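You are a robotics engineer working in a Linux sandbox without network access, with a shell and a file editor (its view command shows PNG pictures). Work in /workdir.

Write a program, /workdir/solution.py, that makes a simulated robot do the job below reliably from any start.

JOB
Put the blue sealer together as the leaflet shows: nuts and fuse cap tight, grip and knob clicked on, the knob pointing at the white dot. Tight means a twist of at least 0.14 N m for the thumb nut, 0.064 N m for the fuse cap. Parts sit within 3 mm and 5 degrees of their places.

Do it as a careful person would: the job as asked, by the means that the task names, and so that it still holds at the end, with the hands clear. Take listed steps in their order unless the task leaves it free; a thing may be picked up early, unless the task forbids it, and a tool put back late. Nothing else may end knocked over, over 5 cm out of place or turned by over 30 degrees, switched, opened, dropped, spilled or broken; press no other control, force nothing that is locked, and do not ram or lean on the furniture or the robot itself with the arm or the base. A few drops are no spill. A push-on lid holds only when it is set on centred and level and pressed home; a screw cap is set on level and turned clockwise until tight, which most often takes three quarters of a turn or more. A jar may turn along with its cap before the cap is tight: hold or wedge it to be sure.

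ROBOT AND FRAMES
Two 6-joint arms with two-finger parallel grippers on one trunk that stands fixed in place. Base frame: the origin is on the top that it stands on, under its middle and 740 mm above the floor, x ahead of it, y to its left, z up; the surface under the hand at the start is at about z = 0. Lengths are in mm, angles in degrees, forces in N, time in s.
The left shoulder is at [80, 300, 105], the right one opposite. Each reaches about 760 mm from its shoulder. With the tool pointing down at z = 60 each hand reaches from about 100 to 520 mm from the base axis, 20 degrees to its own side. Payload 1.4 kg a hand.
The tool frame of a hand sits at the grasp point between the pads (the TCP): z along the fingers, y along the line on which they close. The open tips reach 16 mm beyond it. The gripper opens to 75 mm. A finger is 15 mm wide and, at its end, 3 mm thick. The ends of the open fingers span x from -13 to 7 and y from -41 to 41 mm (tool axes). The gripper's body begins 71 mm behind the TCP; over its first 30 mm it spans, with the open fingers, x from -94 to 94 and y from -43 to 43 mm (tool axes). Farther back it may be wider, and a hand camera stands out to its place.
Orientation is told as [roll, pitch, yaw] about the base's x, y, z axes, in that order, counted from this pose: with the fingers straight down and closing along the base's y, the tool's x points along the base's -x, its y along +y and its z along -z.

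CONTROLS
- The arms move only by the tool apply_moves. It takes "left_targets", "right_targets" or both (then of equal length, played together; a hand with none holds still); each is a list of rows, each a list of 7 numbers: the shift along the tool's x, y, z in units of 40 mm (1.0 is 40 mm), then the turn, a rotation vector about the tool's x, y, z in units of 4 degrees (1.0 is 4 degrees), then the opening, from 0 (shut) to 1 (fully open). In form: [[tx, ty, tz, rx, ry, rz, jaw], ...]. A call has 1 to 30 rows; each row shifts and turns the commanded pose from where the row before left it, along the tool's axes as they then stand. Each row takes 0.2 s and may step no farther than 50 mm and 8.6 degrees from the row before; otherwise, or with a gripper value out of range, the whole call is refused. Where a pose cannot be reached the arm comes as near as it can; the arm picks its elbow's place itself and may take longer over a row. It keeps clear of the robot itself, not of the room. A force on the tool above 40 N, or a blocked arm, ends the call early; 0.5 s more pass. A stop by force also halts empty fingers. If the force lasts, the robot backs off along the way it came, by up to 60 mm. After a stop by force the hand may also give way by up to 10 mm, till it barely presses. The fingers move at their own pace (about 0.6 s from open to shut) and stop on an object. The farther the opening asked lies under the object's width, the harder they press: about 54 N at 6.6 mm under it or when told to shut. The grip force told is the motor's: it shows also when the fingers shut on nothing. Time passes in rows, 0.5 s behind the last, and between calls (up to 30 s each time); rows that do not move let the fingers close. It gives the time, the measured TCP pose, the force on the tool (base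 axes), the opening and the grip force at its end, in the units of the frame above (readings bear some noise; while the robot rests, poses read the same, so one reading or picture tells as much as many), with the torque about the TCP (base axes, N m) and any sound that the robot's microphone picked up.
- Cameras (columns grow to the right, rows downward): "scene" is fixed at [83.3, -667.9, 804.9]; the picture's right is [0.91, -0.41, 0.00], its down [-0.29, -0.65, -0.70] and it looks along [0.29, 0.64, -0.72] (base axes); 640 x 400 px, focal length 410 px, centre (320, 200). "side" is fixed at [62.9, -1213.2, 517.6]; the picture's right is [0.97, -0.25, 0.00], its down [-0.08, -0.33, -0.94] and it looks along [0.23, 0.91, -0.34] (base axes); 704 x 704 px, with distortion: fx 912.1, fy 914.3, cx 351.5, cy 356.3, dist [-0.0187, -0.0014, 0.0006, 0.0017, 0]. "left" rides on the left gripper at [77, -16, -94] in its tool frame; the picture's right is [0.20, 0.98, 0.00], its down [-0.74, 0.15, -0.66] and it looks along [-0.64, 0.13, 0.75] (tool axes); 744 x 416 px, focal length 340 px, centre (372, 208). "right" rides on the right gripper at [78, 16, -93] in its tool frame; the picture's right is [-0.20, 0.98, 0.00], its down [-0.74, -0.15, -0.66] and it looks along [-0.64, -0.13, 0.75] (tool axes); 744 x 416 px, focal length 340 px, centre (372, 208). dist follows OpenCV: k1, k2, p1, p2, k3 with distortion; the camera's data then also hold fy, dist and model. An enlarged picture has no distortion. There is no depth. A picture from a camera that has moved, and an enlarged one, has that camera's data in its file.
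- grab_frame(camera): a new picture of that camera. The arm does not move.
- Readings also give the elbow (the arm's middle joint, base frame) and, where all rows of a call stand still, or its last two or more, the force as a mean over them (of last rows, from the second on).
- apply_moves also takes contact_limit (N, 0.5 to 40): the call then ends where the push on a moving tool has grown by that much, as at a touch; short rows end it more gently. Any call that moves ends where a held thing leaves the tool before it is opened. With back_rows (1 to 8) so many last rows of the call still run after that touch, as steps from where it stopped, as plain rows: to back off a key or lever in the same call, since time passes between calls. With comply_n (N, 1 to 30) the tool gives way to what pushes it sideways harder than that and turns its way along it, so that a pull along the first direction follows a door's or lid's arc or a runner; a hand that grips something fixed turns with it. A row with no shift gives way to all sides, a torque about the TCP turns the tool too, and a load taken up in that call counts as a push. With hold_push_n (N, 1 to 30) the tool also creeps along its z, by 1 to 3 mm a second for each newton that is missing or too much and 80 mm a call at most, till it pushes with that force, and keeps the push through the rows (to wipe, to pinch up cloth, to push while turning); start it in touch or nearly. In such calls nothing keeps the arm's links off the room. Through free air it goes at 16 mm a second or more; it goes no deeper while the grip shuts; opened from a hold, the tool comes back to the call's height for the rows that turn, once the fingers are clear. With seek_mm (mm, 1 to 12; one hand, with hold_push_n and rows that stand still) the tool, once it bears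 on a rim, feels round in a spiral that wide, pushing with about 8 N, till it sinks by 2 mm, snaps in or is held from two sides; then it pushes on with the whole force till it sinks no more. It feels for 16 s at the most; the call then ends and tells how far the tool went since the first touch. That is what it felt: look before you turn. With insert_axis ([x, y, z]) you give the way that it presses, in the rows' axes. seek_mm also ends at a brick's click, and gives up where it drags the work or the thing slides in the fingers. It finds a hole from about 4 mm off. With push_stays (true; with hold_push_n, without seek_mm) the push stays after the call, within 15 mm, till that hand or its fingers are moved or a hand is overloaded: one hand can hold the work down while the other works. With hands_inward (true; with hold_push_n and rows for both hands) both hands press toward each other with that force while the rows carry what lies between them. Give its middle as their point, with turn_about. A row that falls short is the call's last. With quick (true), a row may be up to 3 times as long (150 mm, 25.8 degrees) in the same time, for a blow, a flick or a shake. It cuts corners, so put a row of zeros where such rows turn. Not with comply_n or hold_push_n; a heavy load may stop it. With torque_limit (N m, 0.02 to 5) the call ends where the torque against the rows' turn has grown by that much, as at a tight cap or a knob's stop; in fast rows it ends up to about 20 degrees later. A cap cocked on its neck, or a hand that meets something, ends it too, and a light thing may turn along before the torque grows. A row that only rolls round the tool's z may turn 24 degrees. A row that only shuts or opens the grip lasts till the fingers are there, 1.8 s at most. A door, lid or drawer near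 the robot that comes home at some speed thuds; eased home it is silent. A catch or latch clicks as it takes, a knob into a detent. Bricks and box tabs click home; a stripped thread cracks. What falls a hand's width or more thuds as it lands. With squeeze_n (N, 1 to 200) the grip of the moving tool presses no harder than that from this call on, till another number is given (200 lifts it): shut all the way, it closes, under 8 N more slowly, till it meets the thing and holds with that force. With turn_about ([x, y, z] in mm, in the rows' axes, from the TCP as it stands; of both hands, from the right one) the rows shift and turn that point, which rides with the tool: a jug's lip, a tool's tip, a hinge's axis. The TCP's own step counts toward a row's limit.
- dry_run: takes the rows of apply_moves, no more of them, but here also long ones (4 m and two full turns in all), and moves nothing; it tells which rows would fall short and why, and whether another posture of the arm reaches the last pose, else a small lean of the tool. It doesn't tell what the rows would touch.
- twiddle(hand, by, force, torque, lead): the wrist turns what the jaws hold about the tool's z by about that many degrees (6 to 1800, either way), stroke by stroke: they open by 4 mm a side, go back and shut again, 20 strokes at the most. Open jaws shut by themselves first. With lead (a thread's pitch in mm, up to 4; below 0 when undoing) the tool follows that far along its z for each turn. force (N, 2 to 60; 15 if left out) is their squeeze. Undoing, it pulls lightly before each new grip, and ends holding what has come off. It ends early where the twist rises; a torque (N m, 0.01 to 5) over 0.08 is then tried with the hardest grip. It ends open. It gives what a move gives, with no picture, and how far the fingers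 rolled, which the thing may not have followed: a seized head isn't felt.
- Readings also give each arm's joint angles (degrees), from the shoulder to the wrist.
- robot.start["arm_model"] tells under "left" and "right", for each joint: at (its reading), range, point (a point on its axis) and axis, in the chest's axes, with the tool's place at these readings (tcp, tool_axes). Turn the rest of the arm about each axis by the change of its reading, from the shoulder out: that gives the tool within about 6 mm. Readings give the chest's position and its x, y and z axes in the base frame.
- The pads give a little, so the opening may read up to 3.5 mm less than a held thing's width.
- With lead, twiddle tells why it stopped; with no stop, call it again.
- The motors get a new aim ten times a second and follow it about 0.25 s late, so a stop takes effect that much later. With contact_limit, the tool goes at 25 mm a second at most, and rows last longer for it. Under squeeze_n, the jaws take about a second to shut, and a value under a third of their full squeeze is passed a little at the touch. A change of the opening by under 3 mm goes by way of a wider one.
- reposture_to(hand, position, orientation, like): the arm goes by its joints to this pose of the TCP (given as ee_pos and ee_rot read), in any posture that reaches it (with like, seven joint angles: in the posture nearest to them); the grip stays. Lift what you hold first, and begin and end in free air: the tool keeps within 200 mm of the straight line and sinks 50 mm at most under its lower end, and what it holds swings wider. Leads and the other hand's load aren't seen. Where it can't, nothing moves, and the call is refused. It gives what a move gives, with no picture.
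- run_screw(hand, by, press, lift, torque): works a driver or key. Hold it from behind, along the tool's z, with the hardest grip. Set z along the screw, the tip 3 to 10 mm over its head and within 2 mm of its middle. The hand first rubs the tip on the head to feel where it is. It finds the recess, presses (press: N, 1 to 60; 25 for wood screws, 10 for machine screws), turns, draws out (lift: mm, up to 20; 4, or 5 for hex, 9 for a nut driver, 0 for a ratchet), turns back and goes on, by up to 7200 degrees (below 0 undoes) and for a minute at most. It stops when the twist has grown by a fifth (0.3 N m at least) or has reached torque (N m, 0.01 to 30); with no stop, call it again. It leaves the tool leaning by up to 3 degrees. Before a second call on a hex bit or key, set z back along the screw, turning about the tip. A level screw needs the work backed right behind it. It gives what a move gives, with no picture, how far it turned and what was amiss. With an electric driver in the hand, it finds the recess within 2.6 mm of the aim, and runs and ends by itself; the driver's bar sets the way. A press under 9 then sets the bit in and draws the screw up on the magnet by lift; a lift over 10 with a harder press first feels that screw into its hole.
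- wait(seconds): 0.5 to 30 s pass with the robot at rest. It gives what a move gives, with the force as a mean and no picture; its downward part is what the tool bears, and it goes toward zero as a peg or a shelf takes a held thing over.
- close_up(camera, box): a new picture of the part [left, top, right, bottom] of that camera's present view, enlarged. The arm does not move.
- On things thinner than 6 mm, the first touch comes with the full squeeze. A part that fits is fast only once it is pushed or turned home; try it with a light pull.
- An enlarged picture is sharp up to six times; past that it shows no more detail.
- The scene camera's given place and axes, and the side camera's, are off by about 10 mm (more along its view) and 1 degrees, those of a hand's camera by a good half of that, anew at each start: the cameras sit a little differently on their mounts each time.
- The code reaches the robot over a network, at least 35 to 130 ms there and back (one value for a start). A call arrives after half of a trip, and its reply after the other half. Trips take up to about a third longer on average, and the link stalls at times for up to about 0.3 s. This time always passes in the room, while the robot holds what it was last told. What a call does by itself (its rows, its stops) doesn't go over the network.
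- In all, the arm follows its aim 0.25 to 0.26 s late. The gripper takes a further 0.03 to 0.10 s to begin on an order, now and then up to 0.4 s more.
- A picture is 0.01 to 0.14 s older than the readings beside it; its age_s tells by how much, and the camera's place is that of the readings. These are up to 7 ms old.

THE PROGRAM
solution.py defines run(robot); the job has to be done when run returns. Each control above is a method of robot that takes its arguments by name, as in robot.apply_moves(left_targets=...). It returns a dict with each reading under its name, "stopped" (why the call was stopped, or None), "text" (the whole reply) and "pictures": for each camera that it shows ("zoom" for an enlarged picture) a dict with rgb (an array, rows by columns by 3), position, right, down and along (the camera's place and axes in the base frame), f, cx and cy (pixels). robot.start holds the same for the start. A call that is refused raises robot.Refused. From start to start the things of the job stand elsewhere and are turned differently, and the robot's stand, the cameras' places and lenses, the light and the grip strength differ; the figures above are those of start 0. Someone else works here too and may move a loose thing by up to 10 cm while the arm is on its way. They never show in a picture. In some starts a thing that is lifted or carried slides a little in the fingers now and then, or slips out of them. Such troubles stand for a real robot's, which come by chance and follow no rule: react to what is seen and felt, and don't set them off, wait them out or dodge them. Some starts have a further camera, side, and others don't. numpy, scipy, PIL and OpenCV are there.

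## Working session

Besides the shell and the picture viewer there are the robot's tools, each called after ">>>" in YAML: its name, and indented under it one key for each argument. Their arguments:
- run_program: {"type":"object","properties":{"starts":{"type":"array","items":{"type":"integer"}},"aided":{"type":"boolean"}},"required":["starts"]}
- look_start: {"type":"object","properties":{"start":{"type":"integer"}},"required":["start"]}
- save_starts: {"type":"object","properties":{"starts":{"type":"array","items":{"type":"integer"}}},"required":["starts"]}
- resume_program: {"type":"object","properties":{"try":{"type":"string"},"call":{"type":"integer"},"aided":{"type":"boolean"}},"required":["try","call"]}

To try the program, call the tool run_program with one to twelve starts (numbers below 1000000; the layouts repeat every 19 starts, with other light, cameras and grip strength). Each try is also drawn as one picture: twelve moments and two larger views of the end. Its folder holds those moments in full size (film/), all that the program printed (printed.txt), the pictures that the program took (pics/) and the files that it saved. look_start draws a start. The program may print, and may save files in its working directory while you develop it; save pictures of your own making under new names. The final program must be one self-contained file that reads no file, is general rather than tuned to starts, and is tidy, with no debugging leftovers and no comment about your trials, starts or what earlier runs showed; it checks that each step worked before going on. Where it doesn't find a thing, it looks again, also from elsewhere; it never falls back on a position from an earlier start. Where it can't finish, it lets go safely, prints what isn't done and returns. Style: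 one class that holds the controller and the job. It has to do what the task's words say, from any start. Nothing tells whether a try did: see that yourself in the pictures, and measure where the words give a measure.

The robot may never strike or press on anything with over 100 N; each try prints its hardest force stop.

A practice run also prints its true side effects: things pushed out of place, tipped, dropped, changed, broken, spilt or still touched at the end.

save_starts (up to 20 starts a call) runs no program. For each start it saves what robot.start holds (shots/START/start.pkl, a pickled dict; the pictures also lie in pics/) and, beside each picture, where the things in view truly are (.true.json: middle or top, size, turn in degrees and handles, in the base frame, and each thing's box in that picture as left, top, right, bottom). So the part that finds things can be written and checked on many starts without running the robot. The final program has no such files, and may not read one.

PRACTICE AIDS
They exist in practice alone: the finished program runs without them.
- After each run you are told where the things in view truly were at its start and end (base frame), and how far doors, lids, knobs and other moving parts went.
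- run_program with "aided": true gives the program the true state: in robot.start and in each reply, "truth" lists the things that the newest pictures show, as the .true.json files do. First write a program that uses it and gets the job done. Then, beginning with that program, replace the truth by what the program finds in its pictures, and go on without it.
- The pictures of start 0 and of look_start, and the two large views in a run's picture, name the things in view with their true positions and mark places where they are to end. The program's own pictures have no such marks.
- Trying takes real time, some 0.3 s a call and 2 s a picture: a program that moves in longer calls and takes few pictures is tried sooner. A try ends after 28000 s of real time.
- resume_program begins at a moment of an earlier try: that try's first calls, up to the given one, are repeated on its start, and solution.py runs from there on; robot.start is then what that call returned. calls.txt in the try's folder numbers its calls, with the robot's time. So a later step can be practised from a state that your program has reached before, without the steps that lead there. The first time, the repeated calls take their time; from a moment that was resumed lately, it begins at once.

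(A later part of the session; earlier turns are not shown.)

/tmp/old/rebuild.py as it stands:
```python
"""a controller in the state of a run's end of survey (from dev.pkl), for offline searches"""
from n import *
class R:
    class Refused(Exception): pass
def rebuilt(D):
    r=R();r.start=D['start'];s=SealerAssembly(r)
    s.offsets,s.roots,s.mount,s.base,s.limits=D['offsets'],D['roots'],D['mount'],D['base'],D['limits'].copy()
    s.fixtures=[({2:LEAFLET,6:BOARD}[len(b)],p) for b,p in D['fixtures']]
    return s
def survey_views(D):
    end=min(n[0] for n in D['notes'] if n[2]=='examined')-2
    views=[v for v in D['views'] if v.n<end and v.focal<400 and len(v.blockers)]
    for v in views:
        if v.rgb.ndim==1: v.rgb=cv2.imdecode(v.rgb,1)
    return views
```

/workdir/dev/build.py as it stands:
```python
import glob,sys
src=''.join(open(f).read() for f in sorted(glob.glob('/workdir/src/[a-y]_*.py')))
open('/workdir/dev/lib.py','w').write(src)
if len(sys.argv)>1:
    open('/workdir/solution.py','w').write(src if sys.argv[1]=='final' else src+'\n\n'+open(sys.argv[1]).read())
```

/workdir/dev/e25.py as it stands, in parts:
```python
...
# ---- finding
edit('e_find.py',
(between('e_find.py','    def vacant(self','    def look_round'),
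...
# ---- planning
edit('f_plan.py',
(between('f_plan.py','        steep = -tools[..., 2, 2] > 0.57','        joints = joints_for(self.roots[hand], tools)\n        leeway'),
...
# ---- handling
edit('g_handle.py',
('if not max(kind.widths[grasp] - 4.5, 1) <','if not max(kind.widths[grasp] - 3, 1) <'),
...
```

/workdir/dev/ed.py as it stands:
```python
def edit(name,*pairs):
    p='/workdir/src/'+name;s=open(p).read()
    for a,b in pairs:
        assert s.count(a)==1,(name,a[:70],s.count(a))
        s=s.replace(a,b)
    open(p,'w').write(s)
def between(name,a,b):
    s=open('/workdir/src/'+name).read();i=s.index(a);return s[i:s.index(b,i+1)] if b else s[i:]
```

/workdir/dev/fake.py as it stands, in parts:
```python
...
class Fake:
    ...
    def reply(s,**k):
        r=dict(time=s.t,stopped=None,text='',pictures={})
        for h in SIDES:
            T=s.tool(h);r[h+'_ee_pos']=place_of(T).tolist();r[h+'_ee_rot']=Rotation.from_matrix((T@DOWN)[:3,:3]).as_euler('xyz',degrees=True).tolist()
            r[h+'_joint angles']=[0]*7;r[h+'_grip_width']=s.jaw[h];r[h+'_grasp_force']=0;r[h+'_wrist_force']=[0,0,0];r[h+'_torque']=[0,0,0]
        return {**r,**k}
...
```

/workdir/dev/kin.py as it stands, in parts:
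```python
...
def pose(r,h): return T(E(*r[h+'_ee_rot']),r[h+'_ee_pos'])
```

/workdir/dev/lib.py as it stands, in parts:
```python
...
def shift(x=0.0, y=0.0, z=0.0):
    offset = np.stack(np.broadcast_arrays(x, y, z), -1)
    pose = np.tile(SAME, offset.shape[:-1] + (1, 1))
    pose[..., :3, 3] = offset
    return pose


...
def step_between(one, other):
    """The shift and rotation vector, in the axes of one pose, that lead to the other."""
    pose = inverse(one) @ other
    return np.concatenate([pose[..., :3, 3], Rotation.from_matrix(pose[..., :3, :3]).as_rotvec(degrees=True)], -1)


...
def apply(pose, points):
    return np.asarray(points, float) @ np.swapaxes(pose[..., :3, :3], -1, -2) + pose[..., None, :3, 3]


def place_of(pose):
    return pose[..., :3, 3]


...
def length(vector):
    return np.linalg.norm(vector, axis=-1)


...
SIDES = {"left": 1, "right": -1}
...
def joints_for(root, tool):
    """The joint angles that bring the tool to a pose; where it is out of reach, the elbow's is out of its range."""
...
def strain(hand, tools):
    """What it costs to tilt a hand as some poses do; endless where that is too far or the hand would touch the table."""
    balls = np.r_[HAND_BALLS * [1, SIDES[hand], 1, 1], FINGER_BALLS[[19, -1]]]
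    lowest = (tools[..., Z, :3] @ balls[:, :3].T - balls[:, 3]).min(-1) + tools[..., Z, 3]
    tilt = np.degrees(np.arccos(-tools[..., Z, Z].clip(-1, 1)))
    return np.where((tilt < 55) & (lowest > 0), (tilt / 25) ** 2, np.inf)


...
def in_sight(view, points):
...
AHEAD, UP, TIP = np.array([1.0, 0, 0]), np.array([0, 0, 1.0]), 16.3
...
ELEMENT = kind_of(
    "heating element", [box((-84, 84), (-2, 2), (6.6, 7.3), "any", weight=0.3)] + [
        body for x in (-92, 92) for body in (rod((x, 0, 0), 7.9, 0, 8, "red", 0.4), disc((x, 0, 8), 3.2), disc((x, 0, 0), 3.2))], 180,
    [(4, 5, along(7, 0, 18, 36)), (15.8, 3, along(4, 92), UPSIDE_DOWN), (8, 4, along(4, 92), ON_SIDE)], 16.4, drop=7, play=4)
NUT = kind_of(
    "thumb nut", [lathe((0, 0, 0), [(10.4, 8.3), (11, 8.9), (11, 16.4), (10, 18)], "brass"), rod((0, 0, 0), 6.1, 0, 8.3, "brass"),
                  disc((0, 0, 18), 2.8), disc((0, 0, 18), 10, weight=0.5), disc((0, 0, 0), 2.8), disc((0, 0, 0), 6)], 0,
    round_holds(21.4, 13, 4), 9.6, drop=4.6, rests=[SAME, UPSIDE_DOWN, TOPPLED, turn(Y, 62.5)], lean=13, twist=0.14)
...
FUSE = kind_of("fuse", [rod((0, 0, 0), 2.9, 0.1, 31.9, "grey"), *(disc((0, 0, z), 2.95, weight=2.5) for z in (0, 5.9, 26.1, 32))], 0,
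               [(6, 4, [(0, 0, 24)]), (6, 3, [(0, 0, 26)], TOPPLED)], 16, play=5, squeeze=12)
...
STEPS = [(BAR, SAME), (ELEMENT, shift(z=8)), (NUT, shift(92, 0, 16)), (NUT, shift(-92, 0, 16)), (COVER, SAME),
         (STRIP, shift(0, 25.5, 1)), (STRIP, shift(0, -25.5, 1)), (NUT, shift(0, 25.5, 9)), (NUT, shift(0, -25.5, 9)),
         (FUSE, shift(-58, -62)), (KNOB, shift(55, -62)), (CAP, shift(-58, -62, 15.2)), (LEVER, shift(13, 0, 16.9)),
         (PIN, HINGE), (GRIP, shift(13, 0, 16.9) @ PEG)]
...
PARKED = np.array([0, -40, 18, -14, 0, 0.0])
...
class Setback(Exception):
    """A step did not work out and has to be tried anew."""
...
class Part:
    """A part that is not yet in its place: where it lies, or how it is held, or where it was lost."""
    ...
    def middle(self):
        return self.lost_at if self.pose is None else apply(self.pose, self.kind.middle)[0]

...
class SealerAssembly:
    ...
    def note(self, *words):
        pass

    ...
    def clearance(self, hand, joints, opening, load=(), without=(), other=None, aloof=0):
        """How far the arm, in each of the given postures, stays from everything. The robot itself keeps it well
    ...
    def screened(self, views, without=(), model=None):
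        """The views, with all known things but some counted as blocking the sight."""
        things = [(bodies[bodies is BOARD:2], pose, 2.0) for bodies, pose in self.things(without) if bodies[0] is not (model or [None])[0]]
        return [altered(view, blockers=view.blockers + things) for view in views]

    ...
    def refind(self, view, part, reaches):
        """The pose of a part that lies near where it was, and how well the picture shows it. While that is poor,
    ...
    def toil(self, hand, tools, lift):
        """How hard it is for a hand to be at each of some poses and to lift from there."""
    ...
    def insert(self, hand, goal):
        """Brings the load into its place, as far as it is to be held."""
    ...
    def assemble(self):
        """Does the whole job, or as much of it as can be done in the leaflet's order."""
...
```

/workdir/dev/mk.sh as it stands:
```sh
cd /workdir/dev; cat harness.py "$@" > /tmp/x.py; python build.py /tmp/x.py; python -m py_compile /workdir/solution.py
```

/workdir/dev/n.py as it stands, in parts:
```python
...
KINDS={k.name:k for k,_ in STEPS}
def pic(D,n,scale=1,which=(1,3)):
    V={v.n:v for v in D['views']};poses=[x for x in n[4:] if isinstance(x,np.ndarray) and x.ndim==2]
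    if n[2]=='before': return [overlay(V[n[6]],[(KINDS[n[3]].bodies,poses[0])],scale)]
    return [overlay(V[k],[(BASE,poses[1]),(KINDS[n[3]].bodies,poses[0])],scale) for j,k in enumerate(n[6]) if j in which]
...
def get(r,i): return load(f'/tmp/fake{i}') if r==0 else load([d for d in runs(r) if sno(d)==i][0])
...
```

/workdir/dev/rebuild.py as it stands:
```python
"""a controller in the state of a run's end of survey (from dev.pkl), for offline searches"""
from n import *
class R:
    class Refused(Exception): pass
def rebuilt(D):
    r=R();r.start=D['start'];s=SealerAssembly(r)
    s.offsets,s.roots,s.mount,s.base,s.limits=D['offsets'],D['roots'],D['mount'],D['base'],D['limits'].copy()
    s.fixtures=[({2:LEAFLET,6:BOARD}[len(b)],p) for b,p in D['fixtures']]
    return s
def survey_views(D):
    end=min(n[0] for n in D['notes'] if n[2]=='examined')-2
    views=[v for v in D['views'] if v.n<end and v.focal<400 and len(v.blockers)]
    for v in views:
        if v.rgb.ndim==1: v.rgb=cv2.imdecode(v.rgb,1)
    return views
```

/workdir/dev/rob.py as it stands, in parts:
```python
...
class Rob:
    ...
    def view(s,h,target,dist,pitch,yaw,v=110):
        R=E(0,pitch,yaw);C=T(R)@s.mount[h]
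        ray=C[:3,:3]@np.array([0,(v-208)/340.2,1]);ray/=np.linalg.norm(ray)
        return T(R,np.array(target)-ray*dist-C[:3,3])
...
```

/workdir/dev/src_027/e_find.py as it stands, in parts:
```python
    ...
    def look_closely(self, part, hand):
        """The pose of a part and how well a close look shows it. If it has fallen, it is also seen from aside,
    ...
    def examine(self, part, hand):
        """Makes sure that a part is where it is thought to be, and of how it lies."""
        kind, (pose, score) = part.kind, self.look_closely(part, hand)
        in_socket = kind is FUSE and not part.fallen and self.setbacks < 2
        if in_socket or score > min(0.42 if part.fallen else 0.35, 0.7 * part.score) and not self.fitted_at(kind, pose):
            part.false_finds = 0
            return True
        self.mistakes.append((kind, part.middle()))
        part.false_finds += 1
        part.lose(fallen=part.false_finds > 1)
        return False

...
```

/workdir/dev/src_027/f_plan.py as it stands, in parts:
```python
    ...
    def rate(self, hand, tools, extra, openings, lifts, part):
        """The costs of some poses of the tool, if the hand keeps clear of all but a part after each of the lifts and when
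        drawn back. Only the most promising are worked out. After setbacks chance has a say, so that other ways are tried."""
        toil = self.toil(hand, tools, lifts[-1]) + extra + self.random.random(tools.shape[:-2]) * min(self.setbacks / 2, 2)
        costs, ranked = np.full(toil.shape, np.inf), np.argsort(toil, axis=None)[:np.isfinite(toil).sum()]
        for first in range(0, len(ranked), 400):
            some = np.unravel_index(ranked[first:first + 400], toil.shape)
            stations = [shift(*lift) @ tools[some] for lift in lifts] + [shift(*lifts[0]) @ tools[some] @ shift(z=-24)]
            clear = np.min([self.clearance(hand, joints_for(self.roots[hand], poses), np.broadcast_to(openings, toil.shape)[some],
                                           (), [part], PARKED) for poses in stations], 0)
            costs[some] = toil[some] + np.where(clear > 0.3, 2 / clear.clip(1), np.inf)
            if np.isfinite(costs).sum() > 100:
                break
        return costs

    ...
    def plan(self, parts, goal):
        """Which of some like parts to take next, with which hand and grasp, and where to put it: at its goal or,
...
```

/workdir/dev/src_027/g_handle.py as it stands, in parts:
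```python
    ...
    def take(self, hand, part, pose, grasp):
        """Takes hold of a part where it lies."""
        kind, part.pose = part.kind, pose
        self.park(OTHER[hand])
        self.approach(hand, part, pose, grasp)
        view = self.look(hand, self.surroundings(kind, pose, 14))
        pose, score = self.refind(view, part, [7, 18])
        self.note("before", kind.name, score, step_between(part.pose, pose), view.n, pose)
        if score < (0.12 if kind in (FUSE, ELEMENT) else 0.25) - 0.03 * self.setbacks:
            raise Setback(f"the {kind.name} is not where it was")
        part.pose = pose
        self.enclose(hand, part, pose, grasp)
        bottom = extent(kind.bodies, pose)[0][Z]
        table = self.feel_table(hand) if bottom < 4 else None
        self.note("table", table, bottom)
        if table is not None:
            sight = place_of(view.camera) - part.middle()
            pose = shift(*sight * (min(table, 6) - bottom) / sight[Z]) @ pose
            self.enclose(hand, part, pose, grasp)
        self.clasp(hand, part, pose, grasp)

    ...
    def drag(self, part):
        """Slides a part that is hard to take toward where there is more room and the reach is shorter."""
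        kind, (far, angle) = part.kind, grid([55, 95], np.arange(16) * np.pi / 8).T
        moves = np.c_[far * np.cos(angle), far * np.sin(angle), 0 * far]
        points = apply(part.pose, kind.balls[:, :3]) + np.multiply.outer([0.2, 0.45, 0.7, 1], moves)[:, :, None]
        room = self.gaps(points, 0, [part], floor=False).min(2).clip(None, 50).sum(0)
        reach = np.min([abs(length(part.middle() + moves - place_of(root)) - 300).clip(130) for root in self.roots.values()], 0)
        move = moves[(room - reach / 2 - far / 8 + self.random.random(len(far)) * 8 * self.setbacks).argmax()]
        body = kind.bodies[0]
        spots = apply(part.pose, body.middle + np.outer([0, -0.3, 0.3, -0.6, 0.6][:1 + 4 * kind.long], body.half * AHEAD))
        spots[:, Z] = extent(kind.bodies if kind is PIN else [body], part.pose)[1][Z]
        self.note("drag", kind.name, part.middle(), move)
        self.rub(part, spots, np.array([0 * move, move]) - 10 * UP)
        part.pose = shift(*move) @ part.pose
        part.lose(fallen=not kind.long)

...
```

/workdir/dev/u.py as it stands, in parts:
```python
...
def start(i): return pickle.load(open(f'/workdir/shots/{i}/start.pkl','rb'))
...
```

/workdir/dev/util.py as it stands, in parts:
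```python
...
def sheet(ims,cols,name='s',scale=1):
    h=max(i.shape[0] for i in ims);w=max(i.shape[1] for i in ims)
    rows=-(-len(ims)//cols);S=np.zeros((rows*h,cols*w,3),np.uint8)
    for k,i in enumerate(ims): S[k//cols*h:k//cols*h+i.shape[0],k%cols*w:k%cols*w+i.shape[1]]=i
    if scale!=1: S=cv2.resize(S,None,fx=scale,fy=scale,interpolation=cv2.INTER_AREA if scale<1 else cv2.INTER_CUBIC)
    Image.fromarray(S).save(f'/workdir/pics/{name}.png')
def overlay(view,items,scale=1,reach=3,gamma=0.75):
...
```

```bash
cd /workdir/dev; export OMP_NUM_THREADS=1; cat > sn.py <<'E'
from n import *
D=get(int(sys.argv[1]),int(sys.argv[2]));name=sys.argv[3];k=int(sys.argv[4]) if len(sys.argv)>4 else 0
ends=[0]+[n[0] for n in D['notes'] if n[2]=='done']+[10**6];names=[n[3] for n in D['notes'] if n[2]=='done']+[name]
i=[j for j,x in enumerate(names) if x.endswith(name)][k];on=len(sys.argv)>5
for n in D['notes']:
    if not ends[i]<n[0]<=ends[i+1]: continue
    on|=n[2] in('dropped','setback')
    if not on or n[2] not in('dropped','examined','plan','before','setback','gripped','drag'): continue
    t=''
    if n[2] in('examined','before'):
        p=n[6] if n[2]=='examined' else n[7]
        T=[t for t in D['log'][n[0]-1][2].get('truth') or [] if t['name']==n[3]]
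        if T: t=min(T,key=lambda t:length(t['centre']-place_of(p)));t=f"TRUE {np.int32(t['centre'])} t{t.get('tilt')}"
    print(n[0],round(n[1]),n[2],*[(round(float(x),2) if isinstance(x,float) else [round(float(y),2) for y in x] if isinstance(x,list) else x[:3] if isinstance(x,np.ndarray) else x) for x in n[3 if n[2]=='setback' else 4:] if not(isinstance(x,np.ndarray) and x.ndim>1 or isinstance(x,list) and isinstance(x[0],int) or x is None)],t)
E
python sn.py 27 0 nut 1; echo; python sn.py 27 2 nut; echo; python sn.py 27 5 nut
```

```text
110 204 dropped t [207.1   3.6 107.6] 
111 205 setback Setback('the thumb nut slipped out of the left hand') 
120 243 examined [0.77] [356.7 -37.4  80.4] [0. 0. 1.] TRUE [356 -35  80] t0
124 257 examined [0.94] [  83.7 -128.3   11. ] [-1.  0.  0.] TRUE [  83 -128   10] t90
129 283 examined [0.88] [  80.8 -129.5   11. ] [-1.  0.  0.] TRUE [  83 -128   10] t90
129 283 drag [  80.8 -129.5   11. ] [-87.8 -36.4   0. ] 
145 362 examined [0.88] [  63.  -121.9    9.8] [-0.9  0.   0.5] TRUE [  64 -119   10] t63
149 381 examined [0.92] [  61.2 -120.8    9.8] [-0.9  0.   0.5] TRUE [  64 -119   10] t63
149 381 drag [  61.2 -120.8    9.8] [-38.9 -38.9   0. ] 
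167 448 examined [0.84] [357.  -36.8  81.7] [ 0. -0.  1.] TRUE [356 -35  80] t0
171 463 examined [0.19] [397.7 -54.9  62.4] [-1.   0.   0.1] TRUE [356 -35  80] t0
191 564 examined [0.58] [  52.  -148.8    9. ] [ 0.  0. -1.] TRUE [  54 -146    9] t180

33 57 dropped t [ 306.  -107.1   95.3] 
34 58 setback Setback('the thumb nut slipped out of the right hand') 
46 100 examined [0.92] [284.  -92.7  11. ] [-1.  0.  0.] TRUE [286 -93  10] t90
50 138 examined [0.89] [283.7 -95.1  11. ] [-1.  0.  0.] TRUE [286 -93  10] t90
50 138 plan right 8.23 True False 0.77 False 
52 172 before 0.03 [-0.  -1.6 -0.2] 52 TRUE [286 -93  10] t90
52 172 setback Setback('the thumb nut is not where it was') 
56 205 examined [0.93] [285.5 -93.8  11. ] [-1.  0.  0.] TRUE [286 -93  10] t90
56 205 plan right 8.36 True False 0.77 False 
58 239 before 0.05 [ 0.  -0.2  1.2] 58 TRUE [286 -93  10] t90
58 239 setback Setback('the thumb nut is not where it was') 
62 272 examined [0.93] [284.1 -95.1  11. ] [-1.  0.  0.] TRUE [286 -93  10] t90
62 272 plan right 8.93 True False 0.77 False 
64 307 before 0.06 [ 0.  -1.5  0.8] 64 TRUE [286 -93  10] t90
64 307 setback Setback('the thumb nut is not where it was') 
68 346 examined [0.88] [285.  -94.5  11. ] [-1.  0.  0.] TRUE [286 -93  10] t90
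68 346 plan right 8.16 True False 0.77 False 
70 377 before 0.05 [0.  0.6 2.1] 70 TRUE [286 -93  10] t90
70 377 setback Setback('the thumb nut is not where it was') 
75 416 examined [0.92] [282.2 -92.   11. ] [-1.  0.  0.] TRUE [286 -93  10] t90
75 416 plan right 9.49 True False 0.77 False 
78 449 before 0.05 [ 0.  -1.  -2.1] 78 TRUE [286 -93  10] t90
78 449 setback Setback('the thumb nut is not where it was') 

34 63 dropped t [330.4  61.6 108.1] 
35 64 setback Setback('the thumb nut slipped out of the left hand') 
47 104 examined [0.82] [441.9  70.9  11. ] [-1.  0.  0.] TRUE [440  73  10] t90
52 142 examined [0.88] [439.9  75.5  11. ] [-1.  0.  0.] TRUE [440  73  10] t90
52 142 drag [439.9  75.5  11. ] [ 21.  -50.8   0. ] 
75 212 examined [0.88] [442.8  72.7  11. ] [-1.  0.  0.] TRUE [440  73  10] t90
80 254 examined [0.87] [439.7  74.9  11. ] [-1.  0.  0.] TRUE [440  73  10] t90
80 254 drag [439.7  74.9  11. ] [ 21.  -50.8   0. ] 
100 325 examined [0.84] [441.6  72.4  11. ] [-1.  0.  0.] TRUE [440  74  10] t90
105 366 examined [0.89] [439.7  74.7  11. ] [-1.  0.  0.] TRUE [440  74  10] t90
105 366 drag [439.7  74.7  11. ] [ 21.  -50.8   0. ] 
127 448 examined [0.84] [439.6  69.2  11. ] [-1.  0.  0.] TRUE [439  73  10] t90
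```

```bash
cd /workdir/dev; export OMP_NUM_THREADS=1; python - <<'E'
from n import *
ims=[]
for s,ns in ((2,(52,58)),(5,(52,)),(0,(129,))):
    D=get(27,s);V={v.n:v for v in D['views']}
    for n in D['notes']:
        if n[2]=='examined' and n[0] in ns: ims+= [overlay(V[k],[(NUT.bodies,n[6])],1) for k in n[5]]
        if n[2]=='before' and n[0] in ns: ims+=pic(D,n)
    if s==5: ims+=[overlay(v,[],1) for v in D['views'] if 36<v.n<46 and v.focal<400][:2]
sheet(ims,3,'s',0.6)
E
python tr.py 27 5 53 62 nut | cut -c1-150
```

```text
53 r 17 156 [437.  66.  90.] [ 18. -10.  -1.] [-2. -2. -1.] 38.0     nut[284, 72, 9]y107t0 nut[293, -29, 9]y70t0 nut[440, 73, 10]y-130t90 nut[267, 122
      > rub thumb nut right 0.83 0.95 [ 0.1 -1.6  0.4  1.2 -0.3  0. ]
55 r 4 158 [438.  71.  64.] [ 18. -10.  -2.] [1. 1. 0.] 0.0    
56 r 5 160 [437.  71.  52.] [ 17. -10.  -2.] [1. 1. 1.] 0.0    
57 r 5 161 [438.  69.  54.] [ 17. -10.  -2.] [-1. -1.  0.] 0.0    
58 r 5 163 [439.  70.  62.] [ 18. -11.  -3.] [2. 1. 0.] 0.0    
59 r 5 165 [440.  71.  64.] [ 18. -11.  -3.] [2. 0. 0.] 0.0    
60 r 5 166 [439.  70.  57.] [ 17. -10.  -3.] [-3. -2. -1.] 0.0    
61 r 30 173 [454.  28.  29.] [ 18. -10.  -2.] [2. 2. 0.] 0.0    
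62 r 3 174 [458.  20.  28.] [ 17. -10.  -2.] [1. 2. 1.] 0.0    
      > rubbed [-18.1 -52.5   3.4   0.1   0.7   0.1] [1.3 2.2 1. ]
```

View /workdir/pics/s.png

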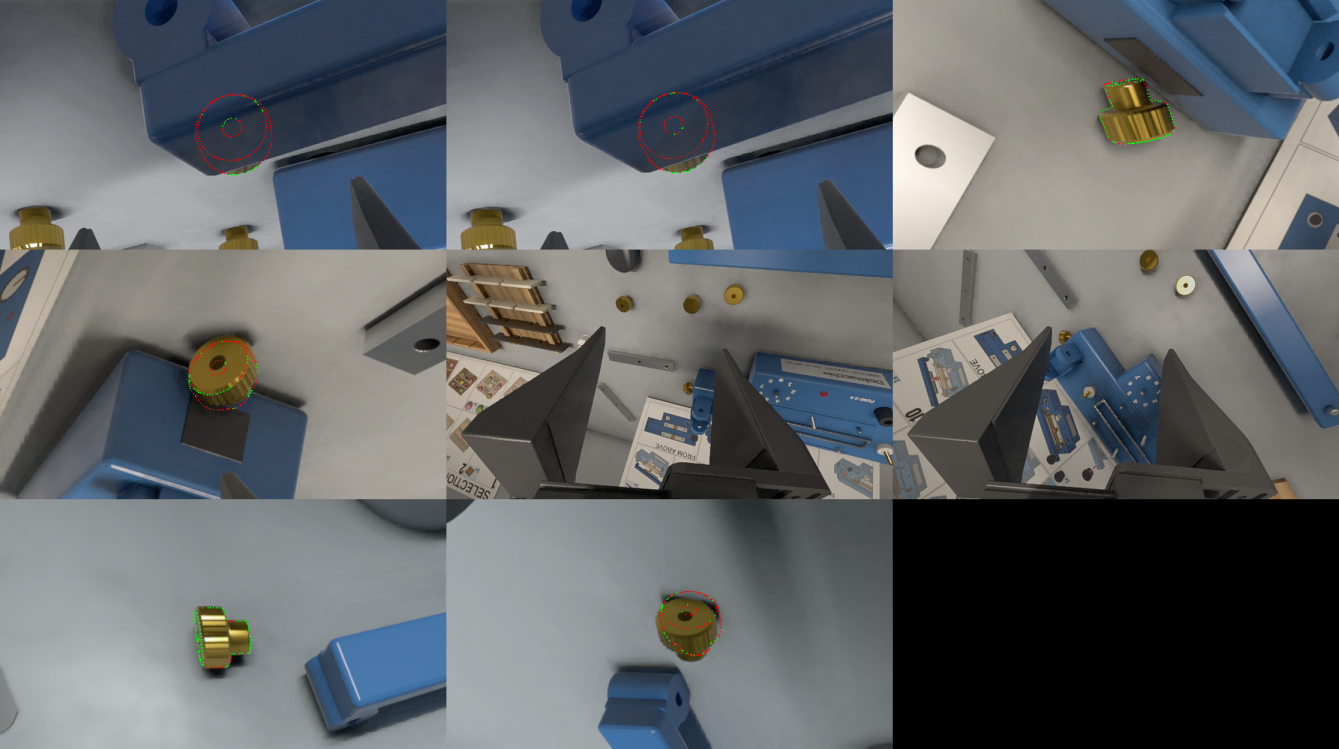

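```bash
cd /workdir/dev; export OMP_NUM_THREADS=1; grep -n "def strain" -A14 ../src/*.py | cut -d- -f3- ; grep -n "^STAND\|^BASE =\|^BASE_TOP" -A1 ../src/*.py | cut -c1-260; cat > p5.py <<'E'
from rebuild import *
def state(r,st,no):
    D=get(r,st);s=rebuilt(D);s.joints=lambda h:PARKED
    s.parts=[Part(KINDS[n],p) for n,p in D['parts']]
    n=[n for n in D['notes'] if n[2]=='examined' and n[0]==no][0];kind=KINDS[n[3]]
    s.parts=[p for p in s.parts if p.pose is not None and length(p.middle()-n[7])>25];part=Part(kind,n[6]);s.parts.insert(0,part);return s,part
if __name__=='__main__':
  for st,no in ((5,52),(0,129)):
    s,part=state(27,st,no);kind=part.kind
    for h in SIDES:
        tools=((part.pose@kind.turns)[:,None]@kind.grasps);t=s.toil(h,tools,20*UP);ok=np.isfinite(t);T=tools[ok]
        print(st,h,np.isfinite(strain(h,tools)).sum(),ok.sum())
        if ok.any():
            c=np.array([s.clearance(h,joints_for(s.roots[h],x),29.4,(),[part],PARKED) for x in (T,shift(z=20)@T,T@shift(z=-24))]).T
            for i in np.argsort(-c.min(1))[:4]: print('  ',c[i],T[i][:3,2],T[i][:3,0],T[i][:3,3],np.argwhere(ok)[i])
E
python p5.py
```

```text
../src/a_geometry.py:162:def strain(hand, tools):
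    """What it costs to tilt a hand as some poses do; endless where that is too far or the hand would touch the table."""
    balls = np.r_[HAND_BALLS * [1, SIDES[hand], 1, 1], FINGER_BALLS[[19, -1]]]
    lowest = (tools[..., Z, :3] @ balls[:, :3].T - balls[:, 3]).min(-1) + tools[..., Z, 3]
    tilt = np.degrees(np.arccos(-tools[..., Z, Z].clip(-1, 1)))
    return np.where((tilt < 55) & (lowest > 0), (tilt / 25) ** 2, np.inf)


def arm_balls(hand, root, joints, opening, load=()):
    """The middles and radii of the balls that fill an arm, from the shoulder out."""
    poses = links(root, joints)
    groups = [(link, balls[:, :3], balls[:, 3]) for link, balls in LINK_BALLS.items()] + [(6, *hand_balls(hand, opening, load))]
    return np.concatenate([apply(poses[link], middles) for link, middles, _ in groups], -2), np.concatenate([radii for *_, radii in groups])


../src/c_models.py:35:BASE_TOP = grid([-125, -60, 20, 90, 160], [-85, -40, 0, 40], [0])
../src/c_models.py-36-LINK_BODIES = {1: [box((-38, 38), (-38, 38), (-20, 300))], 2: [box((-35, 280), (-38, 38), (-35, 98))],
--
../src/c_models.py:38:STAND = [box((-55, 55), (-55, 55), (0, 900))] + [box((15, 108), (y - 48, y + 48), (0, 145)) for y in (-300, 300)]
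../src/c_models.py-39-
5 left 694 200
   [-2.3 -2.3  2.7] [ 0.4  0.2 -0.9] [-0.7  0.7 -0.1] [437.9  70.1  22.4] [  3 130]
   [-2.3 -2.   5.6] [ 0.5  0.3 -0.8] [-0.7  0.7 -0.1] [436.9  69.   20.9] [  3 131]
   [-2.4 -2.4  8.2] [ 0.4  0.4 -0.8] [-0.8  0.6 -0. ] [438.4  67.6  21.1] [  1 139]
   [-2.4 -2.4  8.2] [ 0.4  0.4 -0.8] [-0.8  0.6 -0. ] [438.4  67.6  21.1] [  3 136]
5 right 694 252
   [-0.7  0.2 13.8] [-0.1  0.8 -0.6] [ 0.7 -0.4 -0.6] [444.3  63.   20.2] [  1 170]
   [-1.2 -0.4 15.5] [-0.   0.7 -0.7] [ 0.7 -0.5 -0.5] [442.9  63.9  21.1] [  1 175]
   [-1.5 -1.5 14.1] [-0.2  0.6 -0.7] [ 0.6 -0.5 -0.6] [446.   65.   21.7] [  0 170]
   [-1.5 -1.5 14.1] [-0.2  0.6 -0.7] [ 0.6 -0.5 -0.6] [446.   65.   19.9] [12 50]
0 left 694 204
   [-0.7 -0.7  9.6] [-0.4 -0.4 -0.8] [-0.2  0.9 -0.4] [  86.2 -128.9   22.2] [ 21 124]
   [-0.9  4.  11.6] [-0.5 -0.4 -0.8] [ 0.1  0.9 -0.5] [  85.9 -128.6   20.6] [ 23 121]
   [-1.2 15.8 15.4] [-0.6 -0.3 -0.7] [ 0.1  0.9 -0.5] [  88.1 -129.3   21.1] [ 23 120]
   [-1.6  7.4  9.1] [-0.6 -0.2 -0.8] [ 0.1  0.9 -0.3] [  87.8 -131.1   21.5] [ 23 125]
0 right 694 343
   [0.1 3.4 7.5] [-0.4 -0.1 -0.9] [-0.2 -1.   0.2] [  84.4 -132.4   22.9] [  0 199]
   [-1.9  2.1  6.3] [-0.6 -0.  -0.8] [-0.2 -1.   0.2] [  87.3 -133.    21.4] [ 23 199]
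   [-2.2  3.   7.6] [-0.4 -0.1 -0.9] [-0.2 -1.   0.2] [  85.4 -132.5   22. ] [ 23 198]
   [-2.6  0.8  4.3] [-0.4 -0.1 -0.9] [-0.1 -1.   0.1] [  85.6 -132.7   22.4] [ 21 195]
```

```bash
cd /workdir/dev; export OMP_NUM_THREADS=1; python - <<'E'
from ed import edit
edit('f_plan.py',
('''if the hand keeps clear of all but a part after each of the lifts and when
        drawn back. Only the most promising are worked out. After setbacks chance has a say, so that other ways are tried."""''',
'''if the hand keeps clear of all but a part after each of the lifts and when
        drawn back. For a part that has fallen into a corner, the margin round the hand may be given up as a last resort.
        Only the most promising are worked out. After setbacks chance has a say, so that other ways are tried."""'''),
('''            costs[some] = toil[some] + np.where(clear > 0.3, 2 / clear.clip(1), np.inf)
            if np.isfinite(costs).sum() > 100:
''','''            tight = np.where((clear > -3) & (part is not None and part.fallen), 200 - 20 * clear, np.inf)
            costs[some] = toil[some] + np.where(clear > 0.3, 2 / clear.clip(1), tight)
            if (costs < 200).sum() > 100:
'''))
edit('g_handle.py',
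('''        pose, score = self.refind(view, part, [7, 18])
        self.note("before", kind.name, score, step_between(part.pose, pose), view.n, pose)
        if score < (0.12 if kind in (FUSE, ELEMENT) else 0.25) - 0.03 * self.setbacks:
            raise Setback(f"the {kind.name} is not where it was")
        part.pose = pose
''','''        if in_sight(*self.screened([view], [part]), apply(pose, kind.balls[:, :3])).any():
            pose, score = self.refind(view, part, [7, 18])
            self.note("before", kind.name, score, step_between(part.pose, pose), view.n, pose)
            if score < (0.12 if kind in (FUSE, ELEMENT) else 0.25) - 0.03 * self.setbacks:
                raise Setback(f"the {kind.name} is not where it was")
            part.pose = pose
'''),
('''        move = moves[(room - reach / 2 - far / 8 + self''','''        behind = (150 - (part.middle() + moves)[:, X]).clip(0)
        move = moves[(room - (reach + behind) / 2 - far / 8 + self'''))
E
python build.py; python - <<'E'
from p5 import *
for st,no in ((5,52),(0,129)):
    s,part=state(27,st,no);part.fallen=True;t=time.time();p=s.plan([part],STEPS[2][1]);print(st,p and (p.hand,p.cost,p.final,(p.start@NUT.grasps[p.grasp])[:3,2],p.end[2,2]),time.time()-t)
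for st in (2,5):
    D=get(27,st);last=None
    print([(n[0],n[5]) for n in D['notes'] if n[2]=='dropped' and n[3]=='fuse'],[(len(b),place_of(p)) for b,p in D['fixtures']],D['limits'][1])
    for i,l in enumerate(D['log'],1):
        for t in l[2].get('truth') or []:
            if t['name']=='fuse' and t['centre']!=last: last=t['centre'];print(i,t['centre'],t.get('tilt'))
E
python sn.py 27 2 fuse | cut -c1-100
```

```text
5 ('right', np.float64(270.1254653900743), False, array([-0.1,  0.8, -0.6]), np.float64(0.46174861323503386)) 37.035988569259644
0 ('left', np.float64(286.98699286203095), False, array([-0.6, -0.2, -0.8]), np.float64(0.46174861323503386)) 20.233420610427856
[(91, array([292.3, 330.2, 106.3]))] [(2, array([485.9,   3.1,  -0.2])), (6, array([363.9, 319.1,   1.5]))] [685.9 439.3 800. ]
1 [336.0, 377.0, 24.0] 0
88 [335.0, 377.0, 39.0] 0
89 [335.0, 377.0, 65.0] 0
90 [291.0, 336.0, 87.0] 23
91 [294.0, 291.0, 3.0] 90
[(143, array([273. , 568.9, 128.7]))] [(2, array([508.1, 187.8,   0.2])), (6, array([358.1, 507.2,  -0.2]))] [708.1 634.8 800. ]
10 [330.0, 566.0, 24.0] 0
140 [329.0, 565.0, 36.0] 1
141 [329.0, 565.0, 59.0] 1
142 [279.0, 575.0, 113.0] 38
143 [280.0, 619.0, -528.0] 27
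144 [325.0, 522.0, -737.0] 90
91 471 dropped t [292.3 330.2 106.3] 
92 472 setback Setback('the fuse slipped out of the left hand') 
100 492 examined [0.58] [296.6 291.9   3. ] [-1.  0.  0.] TRUE [294 291   3] t90
108 526 examined [0.26] [293.2 107.3  56.1] [-1.   0.  -0.2] TRUE [294 291   3] t90
112 540 examined [0.16] [422.7  50.   63. ] [-0.1  0.1  1. ] TRUE [294 291   3] t90
116 558 examined [0.39] [295.6 292.9   3. ] [-1.  0.  0.] TRUE [294 291   3] t90
124 582 examined [0.24] [301.7 261.   33.7] [0.1 0.  1. ] TRUE [294 291   3] t90
128 594 examined [0.33] [336.9 126.9  57.5] [-0.2  0.1  1. ] TRUE [294 291   3] t90
140 630 examined [0.12] [323.   11.6  42. ] [-0.2  0.1  1. ] 
144 642 examined [0.23] [132.9  93.1   3. ] [-1.  0.  0.] 
148 656 examined [0.2] [410.2 144.9  62.5] [-0.  0.  1.] 
172 734 examined [0.16] [323.3 126.7  99.4] [ 0.1 -0.   1. ] 
177 750 examined [0.1] [357.4 -24.3  82.7] [-1.  -0.  -0.3] TRUE [294 291   3] t90
181 762 examined [0.19] [ 374.4 -397.9   17.6] [-1. -0. -0.] 
204 837 examined [0.27] [418.1  57.5  65. ] [-0.1  0.1  1. ] TRUE [294 291   3] t90
208 849 examined [0.11] [371.   39.3  89.2] [-1.  -0.  -0.2] TRUE [294 291   3] t90
213 863 examined [0.2] [385.1 -30.8  69.5] [-0.2 -0.1  1. ] TRUE [294 291   3] t90
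```

```bash
cd /workdir/dev; export OMP_NUM_THREADS=1; python - <<'E'
from ed import edit
edit('e_find.py',
('''        kind, (pose, score) = part.kind, self.look_closely(part, hand)
''','''        kind, expected, (pose, score) = part.kind, part.middle(), self.look_closely(part, hand)
        least = 0.35 if not part.fallen else 0.32 if length(part.middle() - expected) < 7 else 0.42
'''),
("score > min(0.42 if part.fallen else 0.35, 0.7 * part.score)","score > min(least, 0.7 * part.score)"))
E
cat > x11.py <<'E'
def experiment(s):
    install = s.install
    def f(kind, goal):
        t = s.reply['time']
        install(kind, goal); s.note('done', kind.name, True); s.times.append(f"{kind.name.split()[-1]}{s.reply['time'] - t:.0f}")
    s.install, s.times = f, []
    look = s.look
    def g(*a, **k):
        if s.reply['time'] > 4200: raise Enough
        return look(*a, **k)
    s.look = g
    try: s.assemble()
    except Enough: print('ENOUGH')
class Enough(BaseException): pass
E
sh mk.sh x11.py; cp -r ../src src_028; timeout 200 python -u fake.py 4 2>&1 | tail -5
```

```text
(no output)
```

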